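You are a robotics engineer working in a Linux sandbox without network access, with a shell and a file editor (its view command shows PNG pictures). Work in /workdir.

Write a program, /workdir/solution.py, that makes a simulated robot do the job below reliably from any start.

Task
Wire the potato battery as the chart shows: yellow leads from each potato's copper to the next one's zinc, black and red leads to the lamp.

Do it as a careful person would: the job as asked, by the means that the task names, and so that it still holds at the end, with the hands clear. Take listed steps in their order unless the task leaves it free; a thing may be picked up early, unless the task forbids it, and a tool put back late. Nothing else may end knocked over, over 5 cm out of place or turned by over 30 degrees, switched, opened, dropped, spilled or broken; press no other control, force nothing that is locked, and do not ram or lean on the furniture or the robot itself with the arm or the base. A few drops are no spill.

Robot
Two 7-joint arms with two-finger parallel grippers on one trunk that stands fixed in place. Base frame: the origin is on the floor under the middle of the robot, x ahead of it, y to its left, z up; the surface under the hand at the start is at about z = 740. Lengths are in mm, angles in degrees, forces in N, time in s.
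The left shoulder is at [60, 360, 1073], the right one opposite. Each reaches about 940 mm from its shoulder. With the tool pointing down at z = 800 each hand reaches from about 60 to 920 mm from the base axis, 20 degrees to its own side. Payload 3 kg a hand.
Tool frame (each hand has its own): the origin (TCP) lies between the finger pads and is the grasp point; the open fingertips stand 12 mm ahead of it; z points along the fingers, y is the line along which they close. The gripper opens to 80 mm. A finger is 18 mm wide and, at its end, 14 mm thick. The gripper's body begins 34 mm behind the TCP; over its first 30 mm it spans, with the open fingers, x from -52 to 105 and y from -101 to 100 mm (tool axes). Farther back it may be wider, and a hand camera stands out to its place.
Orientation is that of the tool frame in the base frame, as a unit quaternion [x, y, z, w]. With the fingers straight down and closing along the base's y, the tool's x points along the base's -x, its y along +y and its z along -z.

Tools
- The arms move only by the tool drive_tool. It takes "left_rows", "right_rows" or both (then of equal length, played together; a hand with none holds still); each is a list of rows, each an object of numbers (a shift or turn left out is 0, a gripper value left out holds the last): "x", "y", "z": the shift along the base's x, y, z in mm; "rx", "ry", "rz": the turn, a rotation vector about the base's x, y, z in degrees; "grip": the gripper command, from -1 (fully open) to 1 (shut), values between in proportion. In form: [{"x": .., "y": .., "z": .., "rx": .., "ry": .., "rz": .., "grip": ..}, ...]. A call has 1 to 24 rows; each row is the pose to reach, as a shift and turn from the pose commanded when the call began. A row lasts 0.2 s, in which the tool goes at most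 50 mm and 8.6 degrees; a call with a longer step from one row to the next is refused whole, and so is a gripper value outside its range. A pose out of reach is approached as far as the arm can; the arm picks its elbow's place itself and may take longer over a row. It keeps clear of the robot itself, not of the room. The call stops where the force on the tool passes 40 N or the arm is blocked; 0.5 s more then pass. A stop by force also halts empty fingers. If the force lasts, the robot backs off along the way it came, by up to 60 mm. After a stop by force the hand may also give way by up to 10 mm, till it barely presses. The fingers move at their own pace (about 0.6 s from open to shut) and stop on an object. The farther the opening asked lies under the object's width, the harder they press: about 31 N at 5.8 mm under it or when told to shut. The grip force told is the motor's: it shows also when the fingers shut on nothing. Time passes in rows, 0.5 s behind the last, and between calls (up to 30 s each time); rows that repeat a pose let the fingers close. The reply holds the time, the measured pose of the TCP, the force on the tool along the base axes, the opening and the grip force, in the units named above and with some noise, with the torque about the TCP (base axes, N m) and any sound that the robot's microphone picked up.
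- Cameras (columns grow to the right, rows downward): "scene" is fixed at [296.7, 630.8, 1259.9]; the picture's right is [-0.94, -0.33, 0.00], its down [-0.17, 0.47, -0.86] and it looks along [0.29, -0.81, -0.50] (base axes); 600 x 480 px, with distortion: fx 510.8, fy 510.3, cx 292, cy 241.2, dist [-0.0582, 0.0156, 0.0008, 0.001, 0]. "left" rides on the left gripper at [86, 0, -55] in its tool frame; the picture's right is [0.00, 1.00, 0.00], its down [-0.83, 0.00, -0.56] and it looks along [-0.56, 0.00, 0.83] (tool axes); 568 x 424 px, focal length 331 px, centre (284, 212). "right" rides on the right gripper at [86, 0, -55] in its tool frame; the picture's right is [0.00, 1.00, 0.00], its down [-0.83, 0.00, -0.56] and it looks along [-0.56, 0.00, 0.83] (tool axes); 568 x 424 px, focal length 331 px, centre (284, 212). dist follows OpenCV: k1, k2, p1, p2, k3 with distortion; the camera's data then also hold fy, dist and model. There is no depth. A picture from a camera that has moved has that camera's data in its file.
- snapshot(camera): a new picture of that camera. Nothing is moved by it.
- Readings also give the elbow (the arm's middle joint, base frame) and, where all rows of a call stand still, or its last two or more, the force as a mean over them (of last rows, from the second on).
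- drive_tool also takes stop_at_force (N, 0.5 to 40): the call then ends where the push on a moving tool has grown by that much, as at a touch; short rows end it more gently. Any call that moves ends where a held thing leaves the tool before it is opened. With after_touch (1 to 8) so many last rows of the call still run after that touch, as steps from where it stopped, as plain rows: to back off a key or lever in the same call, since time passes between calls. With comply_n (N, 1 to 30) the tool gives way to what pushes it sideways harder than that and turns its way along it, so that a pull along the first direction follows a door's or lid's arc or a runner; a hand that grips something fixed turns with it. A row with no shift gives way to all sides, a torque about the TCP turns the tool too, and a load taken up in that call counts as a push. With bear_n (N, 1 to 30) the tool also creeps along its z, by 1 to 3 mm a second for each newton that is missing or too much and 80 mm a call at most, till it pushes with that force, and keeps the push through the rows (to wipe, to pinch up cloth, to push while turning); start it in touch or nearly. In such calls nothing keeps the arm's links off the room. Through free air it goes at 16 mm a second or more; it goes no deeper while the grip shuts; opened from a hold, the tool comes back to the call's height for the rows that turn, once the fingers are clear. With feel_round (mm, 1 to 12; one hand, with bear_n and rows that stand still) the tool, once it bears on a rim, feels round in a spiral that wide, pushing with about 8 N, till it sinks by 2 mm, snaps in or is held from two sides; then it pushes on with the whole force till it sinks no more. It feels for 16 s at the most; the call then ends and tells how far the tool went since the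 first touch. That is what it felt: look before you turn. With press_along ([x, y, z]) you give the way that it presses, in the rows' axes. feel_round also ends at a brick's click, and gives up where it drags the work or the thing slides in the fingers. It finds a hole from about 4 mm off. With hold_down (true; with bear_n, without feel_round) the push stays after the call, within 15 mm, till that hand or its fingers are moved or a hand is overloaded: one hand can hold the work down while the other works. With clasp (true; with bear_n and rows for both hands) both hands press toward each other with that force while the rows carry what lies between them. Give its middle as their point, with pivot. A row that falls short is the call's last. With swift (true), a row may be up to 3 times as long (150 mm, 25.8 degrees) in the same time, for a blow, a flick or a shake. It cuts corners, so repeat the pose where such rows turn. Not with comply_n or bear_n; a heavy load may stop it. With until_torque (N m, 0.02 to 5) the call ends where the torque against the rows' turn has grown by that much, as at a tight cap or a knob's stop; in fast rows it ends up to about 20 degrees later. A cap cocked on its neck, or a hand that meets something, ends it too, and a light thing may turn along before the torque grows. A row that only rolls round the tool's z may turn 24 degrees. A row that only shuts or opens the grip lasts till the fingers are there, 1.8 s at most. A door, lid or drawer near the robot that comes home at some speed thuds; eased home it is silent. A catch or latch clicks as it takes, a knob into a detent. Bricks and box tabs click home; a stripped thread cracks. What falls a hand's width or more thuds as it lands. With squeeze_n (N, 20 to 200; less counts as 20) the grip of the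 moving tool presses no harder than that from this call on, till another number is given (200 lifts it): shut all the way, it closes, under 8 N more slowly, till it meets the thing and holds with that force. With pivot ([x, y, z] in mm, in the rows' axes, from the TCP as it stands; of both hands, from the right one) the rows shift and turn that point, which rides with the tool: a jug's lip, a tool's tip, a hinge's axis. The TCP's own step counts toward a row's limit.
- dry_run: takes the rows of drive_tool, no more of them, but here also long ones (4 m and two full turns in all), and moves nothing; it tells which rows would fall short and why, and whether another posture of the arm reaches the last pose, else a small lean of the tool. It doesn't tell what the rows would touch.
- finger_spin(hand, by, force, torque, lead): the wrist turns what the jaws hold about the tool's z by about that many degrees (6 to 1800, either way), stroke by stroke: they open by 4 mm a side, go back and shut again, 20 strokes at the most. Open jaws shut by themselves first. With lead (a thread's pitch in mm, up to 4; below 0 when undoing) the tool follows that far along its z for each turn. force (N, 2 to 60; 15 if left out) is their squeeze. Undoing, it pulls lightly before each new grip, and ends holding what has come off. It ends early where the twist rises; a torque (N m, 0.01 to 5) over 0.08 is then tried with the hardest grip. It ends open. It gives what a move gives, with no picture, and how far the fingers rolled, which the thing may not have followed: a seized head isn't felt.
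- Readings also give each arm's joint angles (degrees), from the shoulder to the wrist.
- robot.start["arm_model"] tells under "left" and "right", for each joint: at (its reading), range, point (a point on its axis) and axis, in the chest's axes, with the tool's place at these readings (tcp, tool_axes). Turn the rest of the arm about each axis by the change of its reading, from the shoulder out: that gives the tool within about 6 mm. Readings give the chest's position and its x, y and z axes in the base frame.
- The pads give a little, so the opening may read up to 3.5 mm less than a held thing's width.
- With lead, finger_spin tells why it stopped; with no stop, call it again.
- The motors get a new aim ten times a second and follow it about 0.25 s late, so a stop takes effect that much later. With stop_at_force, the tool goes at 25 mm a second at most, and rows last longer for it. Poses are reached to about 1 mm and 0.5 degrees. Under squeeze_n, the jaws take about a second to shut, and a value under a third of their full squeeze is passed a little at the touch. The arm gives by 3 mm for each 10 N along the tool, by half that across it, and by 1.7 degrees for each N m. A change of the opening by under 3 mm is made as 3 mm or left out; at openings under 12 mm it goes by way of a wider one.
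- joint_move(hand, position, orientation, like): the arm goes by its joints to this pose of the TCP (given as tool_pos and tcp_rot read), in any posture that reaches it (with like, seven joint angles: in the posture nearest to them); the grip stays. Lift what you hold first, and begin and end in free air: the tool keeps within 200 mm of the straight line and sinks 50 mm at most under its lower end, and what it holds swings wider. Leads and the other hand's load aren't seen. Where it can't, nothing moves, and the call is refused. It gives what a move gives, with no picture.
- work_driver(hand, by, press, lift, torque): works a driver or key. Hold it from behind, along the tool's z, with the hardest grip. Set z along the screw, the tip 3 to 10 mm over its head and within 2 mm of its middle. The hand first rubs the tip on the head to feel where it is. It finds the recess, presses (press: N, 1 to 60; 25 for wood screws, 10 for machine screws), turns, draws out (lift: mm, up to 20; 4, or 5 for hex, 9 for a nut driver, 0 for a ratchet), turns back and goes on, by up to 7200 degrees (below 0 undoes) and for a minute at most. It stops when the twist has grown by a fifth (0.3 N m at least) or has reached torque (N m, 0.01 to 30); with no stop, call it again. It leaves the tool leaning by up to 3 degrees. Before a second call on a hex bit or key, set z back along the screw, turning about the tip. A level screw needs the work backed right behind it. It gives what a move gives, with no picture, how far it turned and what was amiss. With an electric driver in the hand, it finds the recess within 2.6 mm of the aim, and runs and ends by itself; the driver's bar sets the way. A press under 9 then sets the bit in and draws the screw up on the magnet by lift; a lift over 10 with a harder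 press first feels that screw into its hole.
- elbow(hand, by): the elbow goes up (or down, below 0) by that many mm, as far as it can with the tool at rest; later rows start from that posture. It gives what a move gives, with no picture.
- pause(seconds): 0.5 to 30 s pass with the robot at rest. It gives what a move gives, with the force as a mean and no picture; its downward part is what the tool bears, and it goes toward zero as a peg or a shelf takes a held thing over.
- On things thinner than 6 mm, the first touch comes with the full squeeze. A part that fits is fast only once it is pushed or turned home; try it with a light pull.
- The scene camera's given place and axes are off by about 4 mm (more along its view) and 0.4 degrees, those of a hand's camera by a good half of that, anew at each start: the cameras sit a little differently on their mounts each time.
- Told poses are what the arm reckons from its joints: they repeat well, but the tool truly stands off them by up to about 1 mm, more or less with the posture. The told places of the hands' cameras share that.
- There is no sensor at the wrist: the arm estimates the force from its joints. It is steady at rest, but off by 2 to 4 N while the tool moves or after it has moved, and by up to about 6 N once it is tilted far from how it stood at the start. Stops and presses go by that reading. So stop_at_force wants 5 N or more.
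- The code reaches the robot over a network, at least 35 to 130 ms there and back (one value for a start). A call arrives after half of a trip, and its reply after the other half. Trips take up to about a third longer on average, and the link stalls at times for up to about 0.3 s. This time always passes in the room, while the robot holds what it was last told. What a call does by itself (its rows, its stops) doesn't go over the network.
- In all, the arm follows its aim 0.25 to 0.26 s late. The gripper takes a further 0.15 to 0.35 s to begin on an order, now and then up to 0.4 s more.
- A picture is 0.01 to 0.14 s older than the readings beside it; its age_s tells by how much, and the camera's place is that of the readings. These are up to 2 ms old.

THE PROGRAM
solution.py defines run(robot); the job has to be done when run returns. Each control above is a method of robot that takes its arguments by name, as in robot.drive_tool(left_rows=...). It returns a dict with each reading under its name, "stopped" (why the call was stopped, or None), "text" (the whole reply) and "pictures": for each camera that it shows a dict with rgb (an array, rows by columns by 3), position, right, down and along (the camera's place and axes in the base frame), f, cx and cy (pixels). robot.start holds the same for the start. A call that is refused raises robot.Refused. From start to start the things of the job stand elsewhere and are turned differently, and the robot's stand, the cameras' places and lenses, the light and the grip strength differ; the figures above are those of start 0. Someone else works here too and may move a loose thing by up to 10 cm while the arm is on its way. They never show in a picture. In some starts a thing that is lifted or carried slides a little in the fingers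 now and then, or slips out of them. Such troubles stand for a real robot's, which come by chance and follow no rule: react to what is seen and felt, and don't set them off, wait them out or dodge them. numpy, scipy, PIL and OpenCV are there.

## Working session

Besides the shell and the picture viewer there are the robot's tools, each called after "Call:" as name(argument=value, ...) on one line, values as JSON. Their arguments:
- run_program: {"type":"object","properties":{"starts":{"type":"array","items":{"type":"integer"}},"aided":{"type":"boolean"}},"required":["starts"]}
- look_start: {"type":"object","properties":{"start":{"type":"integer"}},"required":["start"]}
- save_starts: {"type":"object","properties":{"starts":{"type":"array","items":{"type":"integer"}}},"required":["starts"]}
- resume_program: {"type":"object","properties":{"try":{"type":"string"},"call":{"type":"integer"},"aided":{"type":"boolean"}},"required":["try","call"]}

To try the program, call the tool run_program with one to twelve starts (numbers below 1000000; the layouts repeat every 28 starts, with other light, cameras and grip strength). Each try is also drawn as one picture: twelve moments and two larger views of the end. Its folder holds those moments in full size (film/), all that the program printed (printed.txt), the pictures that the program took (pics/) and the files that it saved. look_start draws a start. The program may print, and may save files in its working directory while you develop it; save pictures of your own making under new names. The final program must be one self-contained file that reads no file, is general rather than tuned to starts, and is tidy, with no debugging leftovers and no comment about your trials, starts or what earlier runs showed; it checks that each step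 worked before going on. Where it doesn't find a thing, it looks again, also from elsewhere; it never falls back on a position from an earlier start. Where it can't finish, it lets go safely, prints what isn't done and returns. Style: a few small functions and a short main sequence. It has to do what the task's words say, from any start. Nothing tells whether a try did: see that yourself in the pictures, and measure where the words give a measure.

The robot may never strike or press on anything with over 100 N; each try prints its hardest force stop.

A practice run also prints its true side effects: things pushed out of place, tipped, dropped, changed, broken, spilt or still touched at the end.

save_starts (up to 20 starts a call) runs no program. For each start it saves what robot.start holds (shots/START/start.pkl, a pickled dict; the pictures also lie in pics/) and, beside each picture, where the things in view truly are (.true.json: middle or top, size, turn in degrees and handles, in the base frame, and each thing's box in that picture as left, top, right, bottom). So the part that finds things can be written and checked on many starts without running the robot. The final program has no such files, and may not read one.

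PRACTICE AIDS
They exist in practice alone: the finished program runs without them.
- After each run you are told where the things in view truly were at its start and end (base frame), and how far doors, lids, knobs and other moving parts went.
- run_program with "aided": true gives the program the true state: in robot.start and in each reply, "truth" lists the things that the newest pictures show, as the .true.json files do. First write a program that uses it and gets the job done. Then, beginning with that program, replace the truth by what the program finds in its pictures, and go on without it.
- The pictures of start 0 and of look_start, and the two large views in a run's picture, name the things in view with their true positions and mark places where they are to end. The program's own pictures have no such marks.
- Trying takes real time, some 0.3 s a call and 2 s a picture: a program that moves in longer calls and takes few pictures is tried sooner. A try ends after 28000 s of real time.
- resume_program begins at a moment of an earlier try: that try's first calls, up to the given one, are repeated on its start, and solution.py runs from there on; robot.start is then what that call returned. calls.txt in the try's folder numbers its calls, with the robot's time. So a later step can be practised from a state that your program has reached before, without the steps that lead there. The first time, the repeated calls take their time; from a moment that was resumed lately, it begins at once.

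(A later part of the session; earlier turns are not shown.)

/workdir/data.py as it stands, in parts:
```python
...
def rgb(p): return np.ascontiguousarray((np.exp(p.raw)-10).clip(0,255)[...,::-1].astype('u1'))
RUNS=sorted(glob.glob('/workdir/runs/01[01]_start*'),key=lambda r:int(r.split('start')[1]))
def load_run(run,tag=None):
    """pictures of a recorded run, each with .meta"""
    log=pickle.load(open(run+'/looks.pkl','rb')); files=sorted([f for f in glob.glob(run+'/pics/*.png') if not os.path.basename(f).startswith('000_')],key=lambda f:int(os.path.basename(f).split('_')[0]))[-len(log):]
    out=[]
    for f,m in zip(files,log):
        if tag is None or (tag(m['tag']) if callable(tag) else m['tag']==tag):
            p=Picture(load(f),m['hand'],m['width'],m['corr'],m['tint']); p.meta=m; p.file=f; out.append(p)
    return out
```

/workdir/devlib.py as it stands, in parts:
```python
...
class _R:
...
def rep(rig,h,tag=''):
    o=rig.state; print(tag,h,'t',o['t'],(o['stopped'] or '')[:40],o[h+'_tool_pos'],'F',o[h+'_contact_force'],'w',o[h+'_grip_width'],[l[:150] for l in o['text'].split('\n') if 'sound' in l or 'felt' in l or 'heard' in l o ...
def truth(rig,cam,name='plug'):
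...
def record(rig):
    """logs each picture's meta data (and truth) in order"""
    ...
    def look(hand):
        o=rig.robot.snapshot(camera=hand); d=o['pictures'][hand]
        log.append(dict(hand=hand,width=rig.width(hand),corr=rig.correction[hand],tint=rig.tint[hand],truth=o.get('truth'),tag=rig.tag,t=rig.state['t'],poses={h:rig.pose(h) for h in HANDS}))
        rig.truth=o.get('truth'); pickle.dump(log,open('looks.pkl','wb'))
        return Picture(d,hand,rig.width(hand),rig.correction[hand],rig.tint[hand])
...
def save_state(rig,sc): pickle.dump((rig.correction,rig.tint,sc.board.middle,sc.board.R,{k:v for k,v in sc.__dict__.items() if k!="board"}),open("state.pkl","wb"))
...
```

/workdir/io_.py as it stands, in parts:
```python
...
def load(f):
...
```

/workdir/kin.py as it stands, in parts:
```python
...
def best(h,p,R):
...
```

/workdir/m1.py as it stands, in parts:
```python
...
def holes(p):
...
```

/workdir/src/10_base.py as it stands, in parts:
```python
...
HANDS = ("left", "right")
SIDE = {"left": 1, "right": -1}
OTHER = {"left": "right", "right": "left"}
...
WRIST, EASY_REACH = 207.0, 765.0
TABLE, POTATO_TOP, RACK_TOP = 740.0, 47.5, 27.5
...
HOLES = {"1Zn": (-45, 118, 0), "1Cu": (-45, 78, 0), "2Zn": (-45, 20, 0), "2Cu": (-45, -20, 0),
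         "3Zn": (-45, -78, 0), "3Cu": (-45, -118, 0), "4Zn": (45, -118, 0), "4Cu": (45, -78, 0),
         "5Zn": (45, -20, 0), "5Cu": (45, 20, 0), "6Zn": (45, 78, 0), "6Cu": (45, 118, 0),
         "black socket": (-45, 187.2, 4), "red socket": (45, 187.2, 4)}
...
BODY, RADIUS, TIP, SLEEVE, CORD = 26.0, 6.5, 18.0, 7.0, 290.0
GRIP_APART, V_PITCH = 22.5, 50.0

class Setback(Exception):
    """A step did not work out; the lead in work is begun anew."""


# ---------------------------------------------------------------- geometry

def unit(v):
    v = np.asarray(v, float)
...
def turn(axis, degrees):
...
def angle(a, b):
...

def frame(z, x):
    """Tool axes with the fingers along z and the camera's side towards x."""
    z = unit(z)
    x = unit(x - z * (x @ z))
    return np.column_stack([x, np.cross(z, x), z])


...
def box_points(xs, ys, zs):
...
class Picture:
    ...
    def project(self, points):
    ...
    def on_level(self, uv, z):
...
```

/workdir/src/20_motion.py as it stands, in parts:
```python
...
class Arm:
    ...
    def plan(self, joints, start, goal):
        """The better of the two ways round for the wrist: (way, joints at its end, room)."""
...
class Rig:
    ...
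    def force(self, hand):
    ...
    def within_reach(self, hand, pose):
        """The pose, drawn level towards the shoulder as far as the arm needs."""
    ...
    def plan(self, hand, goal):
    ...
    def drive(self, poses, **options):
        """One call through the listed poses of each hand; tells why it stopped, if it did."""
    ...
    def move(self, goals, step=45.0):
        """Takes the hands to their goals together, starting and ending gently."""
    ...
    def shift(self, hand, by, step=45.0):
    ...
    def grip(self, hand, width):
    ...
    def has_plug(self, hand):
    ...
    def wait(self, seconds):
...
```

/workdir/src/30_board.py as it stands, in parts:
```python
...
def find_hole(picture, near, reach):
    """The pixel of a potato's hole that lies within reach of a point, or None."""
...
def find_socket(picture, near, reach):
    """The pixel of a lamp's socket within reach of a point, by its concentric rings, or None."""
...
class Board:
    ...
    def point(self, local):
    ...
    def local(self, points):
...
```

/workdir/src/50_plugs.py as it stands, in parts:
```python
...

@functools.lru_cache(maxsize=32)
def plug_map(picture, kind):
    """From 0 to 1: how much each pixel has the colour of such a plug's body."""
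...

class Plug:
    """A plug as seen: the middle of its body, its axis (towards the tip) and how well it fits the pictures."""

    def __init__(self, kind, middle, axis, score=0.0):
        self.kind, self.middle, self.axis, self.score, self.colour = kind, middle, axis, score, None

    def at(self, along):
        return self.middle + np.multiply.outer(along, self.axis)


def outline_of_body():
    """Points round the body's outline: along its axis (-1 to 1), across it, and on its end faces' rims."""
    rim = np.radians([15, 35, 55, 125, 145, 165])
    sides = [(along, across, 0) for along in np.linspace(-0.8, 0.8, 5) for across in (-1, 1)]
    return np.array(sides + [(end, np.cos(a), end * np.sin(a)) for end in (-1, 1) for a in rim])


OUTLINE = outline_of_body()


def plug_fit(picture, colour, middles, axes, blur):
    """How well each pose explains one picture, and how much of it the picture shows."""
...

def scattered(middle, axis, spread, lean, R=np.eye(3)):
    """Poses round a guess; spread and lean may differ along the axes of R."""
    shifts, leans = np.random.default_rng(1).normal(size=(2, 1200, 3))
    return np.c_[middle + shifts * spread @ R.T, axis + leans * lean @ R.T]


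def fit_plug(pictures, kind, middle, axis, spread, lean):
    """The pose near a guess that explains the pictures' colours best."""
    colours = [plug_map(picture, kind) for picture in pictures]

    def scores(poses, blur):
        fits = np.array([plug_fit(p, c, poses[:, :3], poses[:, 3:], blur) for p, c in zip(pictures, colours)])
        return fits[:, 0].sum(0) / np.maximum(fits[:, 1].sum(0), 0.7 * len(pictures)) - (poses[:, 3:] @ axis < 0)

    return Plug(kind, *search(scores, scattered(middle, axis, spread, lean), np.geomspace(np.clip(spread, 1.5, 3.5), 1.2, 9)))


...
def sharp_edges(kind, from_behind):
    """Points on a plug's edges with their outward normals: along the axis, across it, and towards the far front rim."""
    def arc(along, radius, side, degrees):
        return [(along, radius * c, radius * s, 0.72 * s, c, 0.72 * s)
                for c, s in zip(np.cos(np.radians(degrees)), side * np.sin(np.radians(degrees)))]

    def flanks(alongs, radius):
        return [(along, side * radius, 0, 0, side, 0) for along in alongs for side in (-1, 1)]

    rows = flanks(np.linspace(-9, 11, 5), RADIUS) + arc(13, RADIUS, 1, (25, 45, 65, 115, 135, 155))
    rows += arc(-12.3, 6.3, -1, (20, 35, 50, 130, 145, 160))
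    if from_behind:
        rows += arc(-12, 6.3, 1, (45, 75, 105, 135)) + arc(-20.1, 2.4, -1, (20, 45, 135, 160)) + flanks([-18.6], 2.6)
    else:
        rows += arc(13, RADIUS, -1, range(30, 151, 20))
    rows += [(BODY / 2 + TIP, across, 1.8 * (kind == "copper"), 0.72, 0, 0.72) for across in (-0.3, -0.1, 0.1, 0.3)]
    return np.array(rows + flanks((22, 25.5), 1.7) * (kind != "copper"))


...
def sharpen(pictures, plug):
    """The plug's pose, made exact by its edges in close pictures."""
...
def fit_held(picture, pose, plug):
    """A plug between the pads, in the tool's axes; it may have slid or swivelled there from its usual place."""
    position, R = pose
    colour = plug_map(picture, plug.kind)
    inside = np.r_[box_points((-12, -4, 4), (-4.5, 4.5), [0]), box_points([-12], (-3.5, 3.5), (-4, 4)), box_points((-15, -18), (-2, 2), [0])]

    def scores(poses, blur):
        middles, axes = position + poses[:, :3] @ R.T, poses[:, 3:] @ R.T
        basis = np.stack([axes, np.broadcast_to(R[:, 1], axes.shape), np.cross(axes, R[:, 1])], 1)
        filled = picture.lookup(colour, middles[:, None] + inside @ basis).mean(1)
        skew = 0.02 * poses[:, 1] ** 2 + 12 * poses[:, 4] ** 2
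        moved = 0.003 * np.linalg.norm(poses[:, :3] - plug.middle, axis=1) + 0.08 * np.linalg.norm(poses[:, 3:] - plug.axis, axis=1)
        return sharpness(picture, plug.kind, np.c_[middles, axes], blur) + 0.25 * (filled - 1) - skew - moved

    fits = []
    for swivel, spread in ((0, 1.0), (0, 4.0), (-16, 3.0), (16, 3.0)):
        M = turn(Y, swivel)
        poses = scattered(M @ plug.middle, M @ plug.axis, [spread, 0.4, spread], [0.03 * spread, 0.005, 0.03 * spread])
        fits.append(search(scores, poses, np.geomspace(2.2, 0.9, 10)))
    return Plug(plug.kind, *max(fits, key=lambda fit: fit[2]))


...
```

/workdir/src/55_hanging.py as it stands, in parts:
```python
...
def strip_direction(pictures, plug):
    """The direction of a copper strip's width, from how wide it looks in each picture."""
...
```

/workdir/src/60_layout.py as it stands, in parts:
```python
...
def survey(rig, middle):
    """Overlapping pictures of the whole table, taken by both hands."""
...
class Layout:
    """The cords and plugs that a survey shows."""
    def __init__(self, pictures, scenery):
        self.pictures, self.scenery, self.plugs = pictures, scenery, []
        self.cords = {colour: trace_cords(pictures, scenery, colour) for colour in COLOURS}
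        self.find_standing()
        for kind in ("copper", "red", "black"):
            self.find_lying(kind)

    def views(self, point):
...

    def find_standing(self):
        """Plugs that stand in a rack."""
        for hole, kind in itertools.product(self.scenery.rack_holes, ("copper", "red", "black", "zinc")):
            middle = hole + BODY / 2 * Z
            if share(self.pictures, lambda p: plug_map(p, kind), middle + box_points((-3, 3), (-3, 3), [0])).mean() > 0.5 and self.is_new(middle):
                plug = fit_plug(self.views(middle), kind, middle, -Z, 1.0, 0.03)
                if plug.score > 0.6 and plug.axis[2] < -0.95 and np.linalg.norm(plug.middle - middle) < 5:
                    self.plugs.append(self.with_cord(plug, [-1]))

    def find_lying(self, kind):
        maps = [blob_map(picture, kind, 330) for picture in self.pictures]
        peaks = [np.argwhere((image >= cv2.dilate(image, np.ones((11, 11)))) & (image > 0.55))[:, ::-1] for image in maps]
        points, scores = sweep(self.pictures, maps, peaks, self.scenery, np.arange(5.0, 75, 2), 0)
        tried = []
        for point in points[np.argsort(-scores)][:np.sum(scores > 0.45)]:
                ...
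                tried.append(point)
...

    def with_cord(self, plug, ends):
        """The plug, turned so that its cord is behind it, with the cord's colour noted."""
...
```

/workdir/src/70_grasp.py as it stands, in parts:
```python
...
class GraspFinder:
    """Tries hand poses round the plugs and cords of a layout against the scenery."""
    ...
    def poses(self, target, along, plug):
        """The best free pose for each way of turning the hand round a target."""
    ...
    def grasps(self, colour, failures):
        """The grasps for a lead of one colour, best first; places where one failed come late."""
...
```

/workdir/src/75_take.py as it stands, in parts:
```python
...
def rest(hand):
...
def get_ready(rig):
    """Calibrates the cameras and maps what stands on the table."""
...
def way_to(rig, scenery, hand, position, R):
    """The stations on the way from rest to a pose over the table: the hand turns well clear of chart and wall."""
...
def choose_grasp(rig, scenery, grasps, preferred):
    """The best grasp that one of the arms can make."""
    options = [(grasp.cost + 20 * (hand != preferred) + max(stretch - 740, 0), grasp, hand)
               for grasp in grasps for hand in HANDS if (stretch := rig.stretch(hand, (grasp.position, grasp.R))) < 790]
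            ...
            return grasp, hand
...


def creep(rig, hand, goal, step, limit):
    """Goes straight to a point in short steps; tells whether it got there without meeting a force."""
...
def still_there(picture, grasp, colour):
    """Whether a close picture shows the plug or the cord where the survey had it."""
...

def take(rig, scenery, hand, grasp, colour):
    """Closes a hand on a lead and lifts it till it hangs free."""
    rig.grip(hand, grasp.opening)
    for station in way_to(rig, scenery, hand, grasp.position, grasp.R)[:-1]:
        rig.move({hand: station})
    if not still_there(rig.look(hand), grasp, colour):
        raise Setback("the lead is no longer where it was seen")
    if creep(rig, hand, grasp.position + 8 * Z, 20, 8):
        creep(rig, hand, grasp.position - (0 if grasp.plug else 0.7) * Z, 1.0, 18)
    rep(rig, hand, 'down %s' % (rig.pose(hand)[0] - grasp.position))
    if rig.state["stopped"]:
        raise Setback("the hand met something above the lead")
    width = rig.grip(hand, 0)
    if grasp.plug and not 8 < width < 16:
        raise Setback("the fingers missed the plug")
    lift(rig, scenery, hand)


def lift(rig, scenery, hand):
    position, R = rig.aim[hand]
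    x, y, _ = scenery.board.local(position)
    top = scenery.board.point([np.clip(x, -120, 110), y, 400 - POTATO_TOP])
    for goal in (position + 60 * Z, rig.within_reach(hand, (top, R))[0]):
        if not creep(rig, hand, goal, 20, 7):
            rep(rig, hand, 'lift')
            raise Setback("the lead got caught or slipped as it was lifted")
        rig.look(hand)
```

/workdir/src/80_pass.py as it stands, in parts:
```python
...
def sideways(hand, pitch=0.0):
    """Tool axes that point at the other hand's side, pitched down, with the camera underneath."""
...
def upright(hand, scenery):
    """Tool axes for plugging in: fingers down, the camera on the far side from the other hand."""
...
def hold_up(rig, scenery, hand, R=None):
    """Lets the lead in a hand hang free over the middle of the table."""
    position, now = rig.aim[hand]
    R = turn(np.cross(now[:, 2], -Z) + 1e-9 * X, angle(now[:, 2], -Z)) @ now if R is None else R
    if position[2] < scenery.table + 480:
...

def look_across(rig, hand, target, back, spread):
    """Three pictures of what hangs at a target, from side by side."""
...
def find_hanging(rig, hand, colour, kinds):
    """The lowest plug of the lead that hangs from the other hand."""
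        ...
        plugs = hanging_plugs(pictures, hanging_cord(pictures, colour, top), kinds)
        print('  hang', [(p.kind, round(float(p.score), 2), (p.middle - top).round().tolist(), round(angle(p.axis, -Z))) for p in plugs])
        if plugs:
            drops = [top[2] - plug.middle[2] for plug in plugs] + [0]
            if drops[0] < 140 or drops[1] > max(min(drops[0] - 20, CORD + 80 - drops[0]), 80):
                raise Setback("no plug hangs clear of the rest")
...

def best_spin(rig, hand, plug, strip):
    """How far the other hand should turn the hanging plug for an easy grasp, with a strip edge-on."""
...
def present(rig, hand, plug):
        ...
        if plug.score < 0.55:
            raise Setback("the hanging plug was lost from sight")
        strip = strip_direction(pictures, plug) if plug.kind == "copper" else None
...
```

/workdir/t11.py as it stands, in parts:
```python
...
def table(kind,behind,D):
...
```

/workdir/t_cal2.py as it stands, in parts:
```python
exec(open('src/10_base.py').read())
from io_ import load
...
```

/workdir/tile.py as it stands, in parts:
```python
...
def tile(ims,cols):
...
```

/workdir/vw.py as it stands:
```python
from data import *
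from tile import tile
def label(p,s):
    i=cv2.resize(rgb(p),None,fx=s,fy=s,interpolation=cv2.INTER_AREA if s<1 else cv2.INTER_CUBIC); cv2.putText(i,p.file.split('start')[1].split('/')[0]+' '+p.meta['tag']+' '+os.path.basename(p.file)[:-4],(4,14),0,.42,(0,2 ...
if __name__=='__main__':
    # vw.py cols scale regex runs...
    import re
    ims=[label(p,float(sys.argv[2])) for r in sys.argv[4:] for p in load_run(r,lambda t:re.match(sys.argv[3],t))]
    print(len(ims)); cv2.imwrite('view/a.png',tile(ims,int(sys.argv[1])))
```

View /workdir/view/a.png

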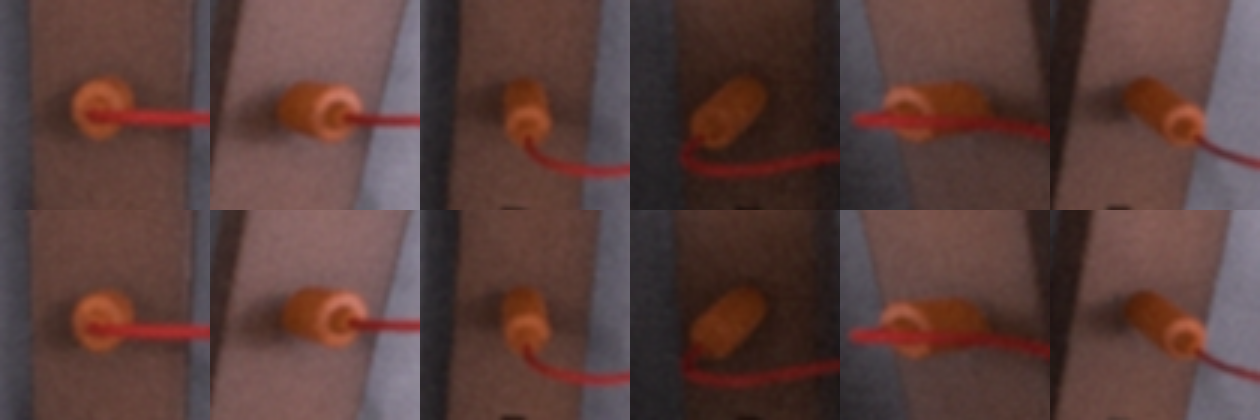

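```bash
cd /workdir; python - <<'E'
s=open('src/50_plugs.py').read()
a=s.index('class Plug:'); b=s.index('def outline_of_body')
s=s[:a]+'''class Plug:
    """A plug as seen: the middle of its body, its axis (towards the tip) and how well it fits the pictures.

    A copper plug also has the direction of its strip's width; for round pins that is zero.
    """

    def __init__(self, kind, middle, axis, score=0.0, strip=np.zeros(3)):
        self.kind, self.middle, self.axis, self.score, self.strip, self.colour = kind, middle, axis, score, strip, None

    def at(self, along):
        return self.middle + np.multiply.outer(along, self.axis)

    def in_tool(self, pose):
        return Plug(self.kind, (self.middle - pose[0]) @ pose[1], self.axis @ pose[1], self.score, self.strip @ pose[1])

    def in_room(self, pose):
        return Plug(self.kind, pose[0] + pose[1] @ self.middle, pose[1] @ self.axis, self.score, pose[1] @ self.strip)


'''+s[b:]
s=s.replace('''def fit_plug(pictures, kind, middle, axis, spread, lean):
    """The pose near a guess that explains the pictures' colours best."""
    colours = [plug_map(picture, kind) for picture in pictures]

    def scores(poses, blur):
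        fits = np.array([plug_fit(p, c, poses[:, :3], poses[:, 3:], blur) for p, c in zip(pictures, colours)])
        return fits[:, 0].sum(0) / np.maximum(fits[:, 1].sum(0), 0.7 * len(pictures)) - (poses[:, 3:] @ axis < 0)
''','''def likeness(pictures, kind, middles, axes, blur):
    fits = np.array([plug_fit(picture, plug_map(picture, kind), middles, axes, blur) for picture in pictures])
    return fits[:, 0].sum(0) / np.maximum(fits[:, 1].sum(0), 0.7 * len(pictures))


def fit_plug(pictures, kind, middle, axis, spread, lean):
    """The pose near a guess that explains the pictures' colours best."""
    def scores(poses, blur):
        return likeness(pictures, kind, poses[:, :3], poses[:, 3:], blur) - (poses[:, 3:] @ axis < 0)
''')
s=s.replace("return Plug(plug.kind, *max(fits, key=lambda fit: fit[2]))","return Plug(plug.kind, *max(fits, key=lambda fit: fit[2]), plug.strip)")
s=s.replace('''def scattered(middle, axis, spread, lean, R=np.eye(3)):
    """Poses round a guess; spread and lean may differ along the axes of R."""
    shifts, leans = np.random.default_rng(1).normal(size=(2, 1200, 3))
    return np.c_[middle + shifts * spread @ R.T, axis + leans * lean @ R.T]''','''def scattered(middle, axis, spread, lean):
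    shifts, leans = np.random.default_rng(1).normal(size=(2, 1200, 3))
    return np.c_[middle + shifts * spread, axis + leans * lean]''')
s=s.replace("lru_cache(maxsize=32)\ndef plug_map","lru_cache(maxsize=90)\ndef plug_map")
open('src/50_plugs.py','w').write(s)

s=open('src/60_layout.py').read()
a=s.index('    def find_standing'); b=s.index('    def find_lying')
s=s[:a]+'''    def standing(self, hole, kind):
        """The upright plug in or over a hole that fits the pictures best."""
        middles = hole + box_points((-1.5, 0, 1.5), (-1.5, 0, 1.5), BODY / 2 + np.arange(-2.0, 16))
        scores = likeness(self.views(hole + BODY * Z) or self.pictures, kind, middles, np.tile(-Z, (len(middles), 1)), 1.2)
        return Plug(kind, middles[scores.argmax()], -Z, scores.max())

    def find_racked(self):
        for hole in self.scenery.rack_holes:
            plug = max((self.standing(hole, kind) for kind in ("copper", "red", "black", "zinc")), key=lambda plug: plug.score)
            if plug.score > 0.6:
                self.plugs.append(self.with_cord(plug, [-1]))

'''+s[b:]
s=s.replace("self.find_standing()","self.find_racked()")
open('src/60_layout.py','w').write(s)

s=open('src/75_take.py').read()
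s=s.replace("grasp.cost + 20 * (hand != preferred)","grasp.cost + 20 * (hand not in preferred)")
a=s.index('def take(')
s=s[:a]+'''def take(rig, scenery, hand, grasp, colour):
    """Closes a hand on a lead and lifts it till it hangs free."""
    rig.grip(hand, grasp.opening)
    for station in way_to(rig, scenery, hand, grasp.position, grasp.R)[:-1]:
        rig.move({hand: station})
    if not still_there(rig.look(hand), grasp, colour):
        raise Setback("the lead is no longer where it was seen")
    if creep(rig, hand, grasp.position + 8 * Z, 20, 8):
        creep(rig, hand, grasp.position - (0 if grasp.plug else 0.7) * Z, 1.0, 18)
    if rig.state["stopped"]:
        rep(rig, hand, 'down %s' % (rig.pose(hand)[0] - grasp.position))  # dev
        raise Setback("the hand met something above the lead")
    width = rig.grip(hand, 0)
    if grasp.plug and not 8 < width < 16:
        rig.grip(hand, grasp.opening)
        raise Setback(f"the fingers missed the plug (they are {width} mm apart)")
    lift(rig, scenery, hand)


def lift(rig, scenery, hand):
    """Raises a lead gently; one that is caught somewhere is set down again."""
    position, R = rig.aim[hand]
    x, y, _ = scenery.board.local(position)
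    top = scenery.board.point([np.clip(x, -120, 110), y, 400 - POTATO_TOP])
    for goal in (position + 60 * Z, rig.within_reach(hand, (top, R))[0]):
        if not creep(rig, hand, goal, 20, 7):
            rep(rig, hand, 'lift')  # dev
            rig.look(hand)  # dev
            for station in (position + 60 * Z, position + 25 * Z):
                creep(rig, hand, station, 20, 10)
            rig.grip(hand, 24)
            raise Setback("the lead got caught or slipped as it was lifted")
        rig.look(hand)  # dev


def pull_out(rig, scenery, hand, kind, hole, roll):
    """Draws a standing plug out of its hole; returns it in the tool's axes."""
    R = turn(Z, roll) @ upright(hand, scenery)
    seat = hole + GRIP_APART * Z
    rig.grip(hand, 28)
    for station in way_to(rig, scenery, hand, seat, R)[:-1]:
        rig.move({hand: station})
    if not creep(rig, hand, seat, 10, 8):
        raise Setback("the hand met something above the plug")
    rig.grip(hand, 0)
    if not rig.has_plug(hand):
        rig.grip(hand, 28)
        raise Setback("the fingers missed the standing plug")
    held = Plug(kind, hole + BODY / 2 * Z, -Z, strip=scenery.board.R[:, 1] * (kind == "copper")).in_tool(rig.pose(hand))
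    rig.shift(hand, (TIP + 15) * Z, 4)
    return check_hold(rig, hand, held)


def park(rig, scenery, hand, layout):
    """Lays the lead in a hand out straight on the emptiest strip at that hand's end of the table."""
    things = scenery.board.local(np.concatenate(list(layout.cords.values())))
    strips = np.arange(380, 461, 10) if hand == "left" else np.arange(-320, -401, -10)
    y = min(strips, key=lambda y: np.exp(-((things[:, 1] - y) / 35) ** 2).sum())
    hold_up(rig, scenery, hand)
    R = rest(hand)[1]
    for x, height in ((-110, 480), (-110, 310), (0, 150)):
        rig.move({hand: (scenery.board.point([x, y, height - POTATO_TOP]), R)}, 25)
    creep(rig, hand, rig.within_reach(hand, (scenery.board.point([130, y, 45 - POTATO_TOP]), R))[0], 20, 8)
    rig.grip(hand, 40)
'''
open('src/75_take.py','w').write(s)

s=open('src/80_pass.py').read()
a=s.index('def best_spin(')
s=s[:a]+'''def side_grip(hand, plug):
    """Tool axes for taking a hanging plug from the side."""
    ahead = -SIDE[hand] * Y
    return frame(ahead - plug.axis * (ahead @ plug.axis), plug.axis)


def best_spin(rig, hand, plug):
    """How far the other hand should turn the hanging plug for an easy grasp, with a strip edge-on."""
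    def cost(spin):
        turned = plug.in_room((np.zeros(3), turn(Z, spin)))
        R = side_grip(hand, turned)
        askew, rise, roll = np.degrees(np.arcsin([abs(turned.strip @ R[:, 1]), R[2, 0] * 0 + R[2, 2], abs(R[2, 1])]))
        return 0.3 * askew + 2 * max(askew - 25, 0) + max(rise - 15, 0) + 0.5 * max(roll - 25, 0) + 0.1 * abs(spin) + 10 * (spin != 0)

    holder = OTHER[hand]
    position, R = rig.aim[holder]
    spins = sorted(range(-180, 180, 5), key=cost)
    return next((spin for spin in spins if rig.plan(holder, (position, turn(Z, spin) @ R))[2] > 6), 0)


def look_closely(rig, hand, plug):
    pictures = look_across(rig, hand, plug.middle, 75, 45)
    rough = fit_plug(pictures, plug.kind, plug.middle, unit(plug.axis - 0.5 * Z), 4.0, 0.3)
    plug = sharpen(pictures, rough)
    if plug.kind == "copper":
        plug.strip = strip_direction(pictures, plug)
    note(rig, 'near', plug.kind, rough.score, plug.score, plug.axis, plug.strip, true_error(rig, plug))  # dev
    if rough.score < 0.6:
        raise Setback("the hanging plug was lost from sight")
    return plug


def present(rig, hand, plug):
    """Has the hanging plug turned to suit the hand; returns it as seen from close by."""
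    holder = OTHER[hand]
    for tries_left in (3, 2, 1, 0):
        plug = look_closely(rig, hand, plug)
        spin = best_spin(rig, hand, plug)
        if not spin or not tries_left:
            return plug
        note(rig, 'spin', spin)  # dev
        top, R = rig.aim[holder]
        rig.move({hand: (plug.middle + 130 * SIDE[hand] * Y, sideways(hand))})
        for part, rise in ((0.5, 15), (1, 0)):
            M = turn(Z, part * spin)
            rig.move({holder: (plug.middle + M @ (top - plug.middle) + rise * Z, M @ R)})
        rig.wait(1.5)
        plug = Plug(plug.kind, plug.middle, M @ plug.axis)


def check_hold(rig, hand, held):
    """The plug in a hand as it sits now, in the tool's axes."""
    held = fit_held(rig.look(hand), rig.pose(hand), held)
    note(rig, 'hold', hand, rig.width(hand), held.score, held.middle, held.axis[[0, 2]], true_error(rig, held.in_room(rig.pose(hand)), rig.pose(hand)[1]))  # dev
    if not rig.has_plug(hand):
        raise Setback("the plug slipped from the fingers")
    return held


def catch(rig, hand, colour, kinds):
    """Takes the lowest hanging plug from the side, at its shoulder; returns it in the tool's axes."""
    for _ in range(4):
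        rig.grip(hand, 80)
        try:
            plug = present(rig, hand, find_hanging(rig, hand, colour, kinds))
        except LostFromSight:
            continue
        R, shoulder = side_grip(hand, plug), plug.at(BODY / 2 + 0.5)
        rig.move({hand: (shoulder - 60 * R[:, 2], R)})
        rig.grip(hand, 32)
        rig.move({hand: (shoulder, R)}, 15)
        rig.grip(hand, 0)
        if rig.has_plug(hand):
            held = check_hold(rig, hand, plug.in_tool((shoulder, R)))
            if np.linalg.norm(held.middle + BODY / 2 * X) < 4.5 and angle(held.axis, X) < 12:
                return held
        note(rig, 'recatch', rig.width(hand))  # dev
        rig.grip(hand, 40)
        rig.move({hand: (shoulder - 80 * R[:, 2], R)})
    raise Setback("the hanging plug could not be caught")


def swing_round(rig, hand, height, offset, other_R):
    """The hand that has caught a plug tips over and goes to a height, while the other comes round to an offset from it."""
    holder = OTHER[hand]
    position, above = rig.aim[hand][0], rig.aim[holder][0] - rig.aim[hand][0]
    spans = np.linalg.norm(above), np.linalg.norm(offset)
    halfway = unit(unit(above) + unit(offset)) * min(0.8 * spans[0], spans[1])
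    for part, apart in ((0.25, (halfway + 0.8 * above) * 0.55), (0.55, halfway), (1, offset)):
        station = position + part * (height - position[2]) * Z
        rig.move({hand: (station, sideways(hand, V_PITCH * part)), holder: (station + apart, other_R)}, 30)
        if not rig.has_plug(hand):
            raise Setback("the plug slipped from the fingers")


def take_over(rig, scenery, hand):
    """The other hand lowers its end of the lead, lets go and draws back."""
    holder = OTHER[hand]
    span = 0.78 * np.linalg.norm(rig.aim[holder][0] - rig.aim[hand][0])
    apart = np.clip(span, 135, 175)
    swing_round(rig, hand, scenery.table + 520, apart * SIDE[holder] * Y - np.sqrt(max(span ** 2 - apart ** 2, 0)) * Z, rig.aim[holder][1])
    rig.grip(holder, 50)
    rig.shift(holder, (260 - apart) * SIDE[holder] * Y + 50 * Z)


def hand_over(rig, hand, held):
    """Takes the plug from the other hand, from behind and along its axis; returns it in the tool's axes."""
    giver = OTHER[hand]
    for _ in range(3):
        held = check_hold(rig, giver, held)
        plug, (cosine, _, sine) = held.in_room(rig.pose(giver)), held.axis
        R = frame(plug.axis, -rig.pose(giver)[1][:, 2])
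        goal = plug.at(-12 - (held.middle[0] + 10.5 + 9 * abs(sine)) / cosine)
        if np.linalg.norm(goal - plug.middle) > 17 or cosine < 0.8:
            raise Setback("the plug has slid too far in the fingers")
        rig.move({hand: (goal - 150 * R[:, 2], R)})
        rig.grip(hand, 36)
        rig.move({hand: (goal - 50 * R[:, 2], R)})
        rig.move({hand: (goal, R)}, 10)
        rig.grip(hand, 0)
        if rig.has_plug(hand) and rig.width(hand) < 13:
            taken = plug.in_tool(rig.pose(hand))
            rig.grip(giver, 36)
            rig.shift(giver, 20 * R[:, 2] - 70 * rig.aim[giver][1][:, 2], 20)
            rig.shift(giver, 190 * SIDE[giver] * Y)
            return check_hold(rig, hand, taken)
        note(rig, 'regrip', rig.width(hand))  # dev
        rig.look(hand)  # dev
        rig.grip(hand, 36)
        rig.move({hand: (goal - 150 * R[:, 2], R)}, 20)
    raise Setback("the plug could not be handed over")
'''
s=s.replace("R[2, 0] * 0 + R[2, 2]","R[2, 2]")
s=s.replace('''raise Setback("the hanging plug was lost from sight")''','''raise LostFromSight("the hanging plug was lost from sight")''')
s=s.replace('''        print('  hang', [(p.kind, round(float(p.score), 2), (p.middle - top).round().tolist(), round(angle(p.axis, -Z))) for p in plugs])''','''        note(rig, 'hang', *[v for p in plugs for v in (p.kind, p.score, (p.middle - top).round(), round(angle(p.axis, -Z)))])  # dev''')
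s=s.replace("if drops[0] < 140 or drops[1]","if not 140 < drops[0] < CORD + 75 or drops[1]")
open('src/80_pass.py','w').write(s)

s=open('src/10_base.py').read()
s=s.replace('''is begun anew."""
''','''is begun anew."""


class LostFromSight(Setback):
    """A plug is not where it was seen a moment ago."""
''')
open('src/10_base.py','w').write(s)
E
cat > src/85_insert.py <<'E'


# ---------------------------------------------------------------- plugging in

TRIES = [(0, 0, 0), (0, 0, 0), (0, 0, 16), (0, 0, -16), (1.5, 0, 0), (-1.5, 0, 0), (0, 1.5, 0), (0, -1.5, 0), (0, 0, 32), (0, 0, -32)]


def plumb(hand, scenery, held):
    """Tool axes that set the held plug upright, with its strip along the slits."""
    R = upright(hand, scenery)
    R = level_with(R @ held.axis, -Z) @ R
    across, along, _ = R @ held.strip @ scenery.board.R
    return turn(Z, np.degrees(np.arctan(across / (along + 1e-9)))) @ R


def steer(rig, hand, position, R):
    """Goes to a pose and takes out what the joints' friction leaves of the error."""
    rig.move({hand: (position, R)}, 8)
    for _ in range(3):
        error = (position - rig.pose(hand)[0]) * [1, 1, 0]
        if np.linalg.norm(error) > 0.45:
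            rig.shift(hand, error)


def sight(rig, hand, scenery, held, hole):
    """Hovers over a hole; returns the held plug and the hole as the hand's camera sees them."""
    for _ in range(3):
        R = plumb(hand, scenery, held)
        rig.move({hand: (hole + 12 * Z - R @ held.at(REACH), R)}, 15)
        before, held = held, check_hold(rig, hand, held)
        if angle(before.axis, held.axis) < 3 and np.linalg.norm(before.middle - held.middle) < 3:
            break
    picture = rig.look(hand)
    pixel = find_hole(picture, hole, 4) if scenery.board.local(hole)[1] < 150 else find_socket(picture, hole, 3)
    note(rig, 'sight', None if pixel is None else picture.on_level(pixel, hole[2]) - hole)  # dev
    return held, hole if pixel is None else picture.on_level(pixel, hole[2])


def enters(rig, hand, touch, R):
    """Presses the tip lightly down from where it touches; tells whether it sinks in."""
    steer(rig, hand, touch + 3 * Z, R)
    above, free, sunk = rig.aim[hand][0], rig.force(hand), 0
    for depths in ((5, 7, 9), (11,), (13,), (15,), (17,), (19,)):
        rig.drive({hand: [(above - depth * Z, R) for depth in depths + depths[-1:]]})
        sunk, push = touch[2] - rig.pose(hand)[0][2], (rig.force(hand) - free)[2]
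        note(rig, 'probe', depths[-1] - 3, sunk, rig.force(hand) - free)  # dev
        if not 2.5 < sunk < 7 or push > 17:
            break
    return sunk >= 7


def push_home(rig, hand, limit):
    """Pushes straight down, giving way sideways; tells whether the plug was heard to snap in."""
    for _ in range(14):
        position, R = rig.aim[hand]
        rig.drive({hand: [(position + 0.15 * rig.force(hand) * [1, 1, 0] - 2 * Z, R)] * 2})
        snapped = "snap" in rig.state["text"]
        if snapped or rig.force(hand)[2] > limit:
            break
    note(rig, 'push', snapped, rig.pose(hand)[0][2], rig.force(hand))  # dev
    rig.move({hand: (rig.pose(hand)[0], R)})
    return snapped


def press_sleeve(rig, hand, scenery, hole):
    """Sets the fingertips round the sleeve and presses on the plug's back."""
    rig.grip(hand, 22)
    rig.shift(hand, (hole[2] + BODY + 26 - rig.aim[hand][0][2]) * Z, 10)
    rig.move({hand: (hole + (BODY + 26) * Z, level_with(rig.aim[hand][1][:, 2], -Z) @ rig.aim[hand][1])}, 10)
    rig.grip(hand, 8)
    return push_home(rig, hand, 34)


def find_way_in(rig, hand, scenery, held, hole):
    """Gets the tip into the hole. Where it stands on the rim instead, that shows just where the tip is."""
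    tip = held.at(REACH)
    for ahead, aside, spin in TRIES:
        R = turn(Z, spin * (held.kind == "copper")) @ plumb(hand, scenery, held)
        if enters(rig, hand, hole + R @ ([ahead, aside, 0] - tip), R):
            return
        picture, pose = rig.look(hand), rig.pose(hand)
        held = check_hold(rig, hand, held)
        tip = held.at(REACH)
        felt = (picture.on_level(picture.project(pose[0] + pose[1] @ tip), hole[2]) - pose[0]) @ pose[1]
        note(rig, 'felt', felt - tip, (pose[0] + pose[1] @ felt - hole) @ pose[1])  # dev
        tip = felt if np.linalg.norm(felt - tip) < 3.5 else tip
        rig.move({hand: (pose[0] + 6 * Z, pose[1])})
        if abs(held.axis[0]) > 0.4:
            break
    raise Setback("the plug did not enter its hole")


def plug_in(rig, hand, scenery, held, hole):
    """Pushes the plug that a hand holds just above a hole into it, lets go and rises."""
    held, hole = sight(rig, hand, scenery, held, hole)
    find_way_in(rig, hand, scenery, held, hole)
    snapped = push_home(rig, hand, 23) or press_sleeve(rig, hand, scenery, hole)
    rig.grip(hand, 24)
    rig.shift(hand, 70 * Z, 20)
    rig.look(hand)  # dev
    if not snapped:
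        raise Setback("the plug did not snap in")


def carry_to(rig, scenery, hand, hole, partner=None):
    """Brings the held plug to just above a hole; the partner hand keeps its offset."""
    R = upright(hand, scenery)
    for rise, step in ((130, 35), (20, 20)):
        goals = {hand: (hole + (GRIP_APART + TIP + rise) * Z, R)}
        if partner:
            goals[partner] = beside(rig, partner, goals[hand][0])
        rig.move(goals, step)


def beside(rig, helper, position):
    """Where the helper holds a lead's second plug while the first is plugged in."""
    return rig.within_reach(helper, (position + 150 * SIDE[helper] * Y + 130 * Z, sideways(helper, V_PITCH)))
E
cat > src/95_main.py <<'E'


# ---------------------------------------------------------------- the job

class Job:
    """The wiring, with what is known of its state."""

    def __init__(self, rig, scenery):
        self.rig, self.scenery = rig, scenery
        self.holes = {name: scenery.board.point(local) for name, local in HOLES.items()}
        self.home, self.loose, self.failures = set(), set(), []
        self.layout, self.tethered, self.setbacks = None, False, 0

    def look_round(self):
        """Surveys the table and checks which holes have a plug in them."""
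        rig = self.rig
        rig.tag = 'survey%d' % (len(self.home) // 2 + 10 * self.setbacks)  # dev
        self.layout, self.loose = Layout(survey(rig, self.scenery.board.middle), self.scenery), set()
        rig.move({hand: rest(hand) for hand in HANDS})
        for kind, name in (end for _, ends in LEADS for end in ends.items()):
            plug = self.layout.standing(self.holes[name], kind)
            proud = plug.at(BODY / 2)[2] - self.holes[name][2]
            if name in self.home or plug.score > 0.55: note(rig, 'stands', name, plug.score, proud)  # dev
            if plug.score < 0.4 or (plug.score > 0.6 and proud > 3.5):
                self.home.discard(name)
            if plug.score > 0.6 and name not in self.home:
                self.loose.add(name)

    def open_leads(self):
        return [(colour, ends) for colour, ends in LEADS if not self.home.issuperset(ends.values())]

    def inserters(self, ends):
        """The hands that reach both holes with ease, or else the one that reaches them best."""
        def stretch(hand):
            return max(self.rig.stretch(hand, (self.holes[name] + 40 * Z, upright(hand, self.scenery))) for name in ends.values())

        return [hand for hand in HANDS if stretch(hand) < EASY_REACH - 25] or [min(HANDS, key=stretch)]

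    def fetch(self, colour, ends):
        """Takes a lead off the table; returns the hand that then has one of its plugs along its axis, and the plug."""
        rig, scenery, inserters = self.rig, self.scenery, self.inserters(ends)
        seated = [self.holes[name] for name in self.home | self.loose]
        grasp, holder = choose_grasp(rig, scenery, GraspFinder(self.layout, seated).grasps(colour, self.failures), inserters)
        note(rig, 'GRASP', colour, holder, inserters, grasp.plug and grasp.plug.kind, scenery.board.local(grasp.target).round(), grasp.cost)  # dev
        self.failures.append(grasp.target)
        take(rig, scenery, holder, grasp, colour)
        while True:
            hold_up(rig, scenery, holder)
            holder = OTHER[holder]
            held = catch(rig, holder, colour, list(ends))
            take_over(rig, scenery, holder)
            if OTHER[holder] in inserters:
                return OTHER[holder], hand_over(rig, OTHER[holder], held)

    def seat(self, hand, held, name, partner=None):
        carry_to(self.rig, self.scenery, hand, self.holes[name], partner)
        self.tethered = True
        plug_in(self.rig, hand, self.scenery, held, self.holes[name])
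        self.home.add(name)
        note(self.rig, 'SEATED', name)  # dev

    def seat_both(self, hand, first, colour, ends):
        """The other hand catches the lead's second plug and keeps it ready while the first goes in."""
        rig, scenery, helper = self.rig, self.scenery, OTHER[hand]
        hold_up(rig, scenery, hand, upright(hand, scenery))
        second = catch(rig, helper, colour, [kind for kind in ends if kind != first.kind])
        swing_round(rig, helper, scenery.table + 380, 150 * SIDE[hand] * Y - 130 * Z, upright(hand, scenery))
        self.seat(hand, first, ends[first.kind], helper)
        rig.shift(hand, 130 * Z + 20 * SIDE[hand] * Y)
        self.seat(hand, hand_over(rig, hand, second), ends[second.kind])

    def wire(self, colour, ends):
        """Wires one lead. One that is partly plugged in is taken by a standing plug."""
        standing = sorted((kind for kind in ends if ends[kind] in self.home | self.loose), key=lambda kind: ends[kind] in self.home)
        self.tethered = len(standing) == 2
        self.rig.tag = 'lead%d' % (len(self.home) // 2 + 10 * self.setbacks)  # dev
        if not standing:
            return self.seat_both(*self.fetch(colour, ends), colour, ends)
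        hand, name = self.inserters(ends)[0], ends[standing[0]]
        note(self.rig, 'PULL', name)  # dev
        self.home.discard(name)
        held = pull_out(self.rig, self.scenery, hand, standing[0], self.holes[name], (0, 50, -50)[self.setbacks % 3])
        if self.tethered:
            return self.seat(hand, held, name)
        lift(self.rig, self.scenery, hand)
        self.seat_both(hand, held, colour, ends)

    def let_go(self):
        """Sets down whatever the hands hold: close to the board if it is plugged in, else at the table's end."""
        rig = self.rig
        shut = sorted((hand for hand in HANDS if rig.shut[hand]), key=lambda hand: (rig.has_plug(hand), rig.pose(hand)[0][2]))
        for hand in shut[::-1] if self.tethered else []:
            position = rig.pose(hand)[0]
            creep(rig, hand, np.r_[position[:2], min(position[2], self.scenery.table + 120)], 20, 8)
            rig.grip(hand, 30)
        if shut and not self.tethered:
            if len(shut) == 2:
                rig.grip(shut[0], 40)
                rig.shift(shut[0], -70 * rig.aim[shut[0]][1][:, 2], 20)
            withdraw(rig, self.scenery, OTHER[shut[-1]])
            park(rig, self.scenery, shut[-1], self.layout)

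    def clear_hands(self):
        for hand in sorted(HANDS, key=lambda hand: -self.rig.pose(hand)[0][2]):
            withdraw(self.rig, self.scenery, hand)
            self.rig.grip(hand, 80)


def withdraw(rig, scenery, hand):
    """Takes an empty hand up and out to its resting place."""
    try:
        position, R = rig.pose(hand)
        above = rig.within_reach(hand, (np.r_[position[:2], max(position[2], scenery.table + 300)], R))[0]
        for station in (position + min(above[2] - position[2], 70) * Z, above, np.r_[rest(hand)[0][:2], above[2]]):
            rig.move({hand: (station, R)})
        rig.move({hand: rest(hand)})
    except Setback as trouble:
        note(rig, 'WITHDRAW', hand, trouble)  # dev
        position, R = rest(hand)
        rig.state = rig.robot.joint_move(hand=hand, position=position.tolist(), orientation=Rotation.from_matrix(R).as_quat().tolist(),
                                         like=np.degrees(rig.arms[hand].zero).tolist())
        rig.aim[hand] = rig.pose(hand)


def attempt(rig, step, *arguments):
    """Runs a step; tells whether it worked."""
    try:
        step(*arguments)
        return True
    except (Setback, rig.robot.Refused) as trouble:
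        print(f"{rig.state['t']:.0f} s: {trouble}")
        return False


def work(job):
    """Wires lead after lead till a survey shows all plugs in their holes."""
    rig = job.rig
    while job.setbacks < PATIENCE:
        looked = attempt(rig, job.look_round)
        if looked and not job.open_leads():
            return
        if not (looked and attempt(rig, job.wire, *job.open_leads()[0])):
            job.setbacks += 1
            rig.tag = 'undo%d' % job.setbacks  # dev
            for hand in HANDS: rig.look(hand)  # dev
            attempt(rig, job.let_go)
        attempt(rig, job.clear_hands)


def run(robot):
    rig = Rig(robot)
    record(rig)  # dev
    rig.tag = 'ready'  # dev
    job = Job(rig, get_ready(rig))
    save_state(rig, job.scenery)  # dev
    work(job)
    for colour, ends in job.open_leads():
        print(f"Not done: the {colour} lead between", " and ".join(ends.values()))
    note(rig, 'END', len(job.home), job.setbacks)  # dev
E
python - <<'E'
s=open('/workdir/src/10_base.py').read()
s=s.replace("GRIP_APART, V_PITCH = 22.5, 50.0","REACH, GRIP_APART, V_PITCH, PATIENCE = BODY / 2 + TIP, 22.5, 50.0, 8")
s=s.replace('''def frame(z, x):''','''def level_with(a, b):
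    """The smallest turn that takes one direction to another."""
    return turn(np.cross(a, b) + 1e-9 * X, angle(a, b))


def frame(z, x):''')
open('/workdir/src/10_base.py','w').write(s)
s=open('/workdir/src/80_pass.py').read()
s=s.replace("R = turn(np.cross(now[:, 2], -Z) + 1e-9 * X, angle(now[:, 2], -Z)) @ now if R is None else R","R = level_with(now[:, 2], -Z) @ now if R is None else R")
open('/workdir/src/80_pass.py','w').write(s)
s=open('/workdir/src/50_plugs.py').read()
s=s.replace("rows += [(BODY / 2 + TIP, across,","rows += [(REACH, across,")
open('/workdir/src/50_plugs.py','w').write(s)
E
cat >> devlib.py <<'E'
def _fmt(v):
    if isinstance(v,np.ndarray): return '['+' '.join(_fmt(x) for x in v)+']'
    if isinstance(v,(float,np.floating)): return ('%.2f'%v if abs(v)<1.5 else '%.1f'%v).rstrip('0').rstrip('.')
    return str(v)
def note(rig,*a):
    with open('notes.txt','a') as f: print('%4.0f'%rig.state['t'],'#%d'%getattr(rig,'nlook',0),*[_fmt(v) for v in a],file=f)
    if a[0] in ('END',): print(*a,rig.state['t'])
def true_error(rig,plug,R=np.eye(3)):
    T=[t for t in (rig.truth or []) if 'plug' in t['name'] and np.linalg.norm(t['centre']-plug.middle)<30]
    if not T: return ''
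    t=min(T,key=lambda t:np.linalg.norm(t['centre']-plug.middle)); s=''
    if plug.kind=='copper' and t['tilt']<12: s=' yaw %d/%d'%(np.degrees(np.arctan2(plug.strip[1],plug.strip[0]))%180,t['yaw']%180)
    return 'err'+_fmt(((plug.at(5.5)-t['centre'])@R).round(1))+' tilt %d/%d'%(angle(plug.axis,-Z),t['tilt'])+s
E
python - <<'E'
s=open('/workdir/devlib.py').read()
s=s.replace("""        rig.truth=o.get('truth'); pickle.dump(log,open('looks.pkl','wb'))""","""        rig.truth=o.get('truth'); rig.nlook=len(log)-1
        with open('looks.pkl','ab') as f: pickle.dump(log[-1],f)
        log[-1]=None""")
s=s.replace("""o=rig.state; print(tag,h,""","""o=rig.state; note(rig,tag,h,""")
open('/workdir/devlib.py','w').write(s)
s=open('/workdir/data.py').read()
s=s.replace("log=pickle.load(open(run+'/looks.pkl','rb')); files","log=read_log(run); files")
s=s.replace("def load_run(run,tag=None):","""def read_log(run):
    f=open(run+'/looks.pkl','rb'); log=[]
    try:
        while True: log.append(pickle.load(f))
    except (EOFError,pickle.UnpicklingError): pass
    return log[0] if isinstance(log[0],list) else log
def load_run(run,tag=None,idx=None):""")
s=s.replace("""    for f,m in zip(files,log):
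        if tag is None""","""    for i,(f,m) in enumerate(zip(files,log)):
        m['i']=i
        if idx is not None and i not in idx: continue
        if tag is None""")
open('/workdir/data.py','w').write(s)
s=open('/workdir/src/95_main.py').read()
s=s.replace('''        print(f"{rig.state['t']:.0f} s: {trouble}")
''','''        print(f"{rig.state['t']:.0f} s: {trouble}")
        note(rig, 'SETBACK', trouble)  # dev
''')
open('/workdir/src/95_main.py','w').write(s)
E
cat > build.sh <<'E'
#!/bin/bash
# build.sh dev | final
cd /workdir
if [ "$1" = final ]; then cat src/*.py | grep -v '# dev$' > solution.py
else (cat src/*.py; echo; echo; echo "import pickle"; sed -n '/^np.set_printoptions/,$p' devlib.py) > solution.py; fi
python -m pyflakes solution.py 2>/dev/null; python -c "import ast;ast.parse(open('solution.py').read())"; wc -l solution.py
E
chmod +x build.sh; ./build.sh dev
cat > vi.py <<'E'
from vw import *
# vi.py run cols scale i j a-b ...   (look indices as in notes.txt)
idx=[k for a in sys.argv[4:] for k in (range(int(a.split('-')[0]),int(a.split('-')[1])+1) if '-' in a else [int(a)])]
ims=[]
for p in load_run('runs/'+sys.argv[1],idx=set(idx)):
    i=cv2.resize(rgb(p),None,fx=float(sys.argv[3]),fy=float(sys.argv[3]),interpolation=cv2.INTER_AREA); cv2.putText(i,'#%d %s %d'%(p.meta['i'],p.hand,p.meta['t']),(4,14),0,.45,(0,255,0),1); ims.append(i)
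cv2.imwrite('view/a.png',tile(ims,int(sys.argv[2])))
E
```

```text
1627 solution.py
```

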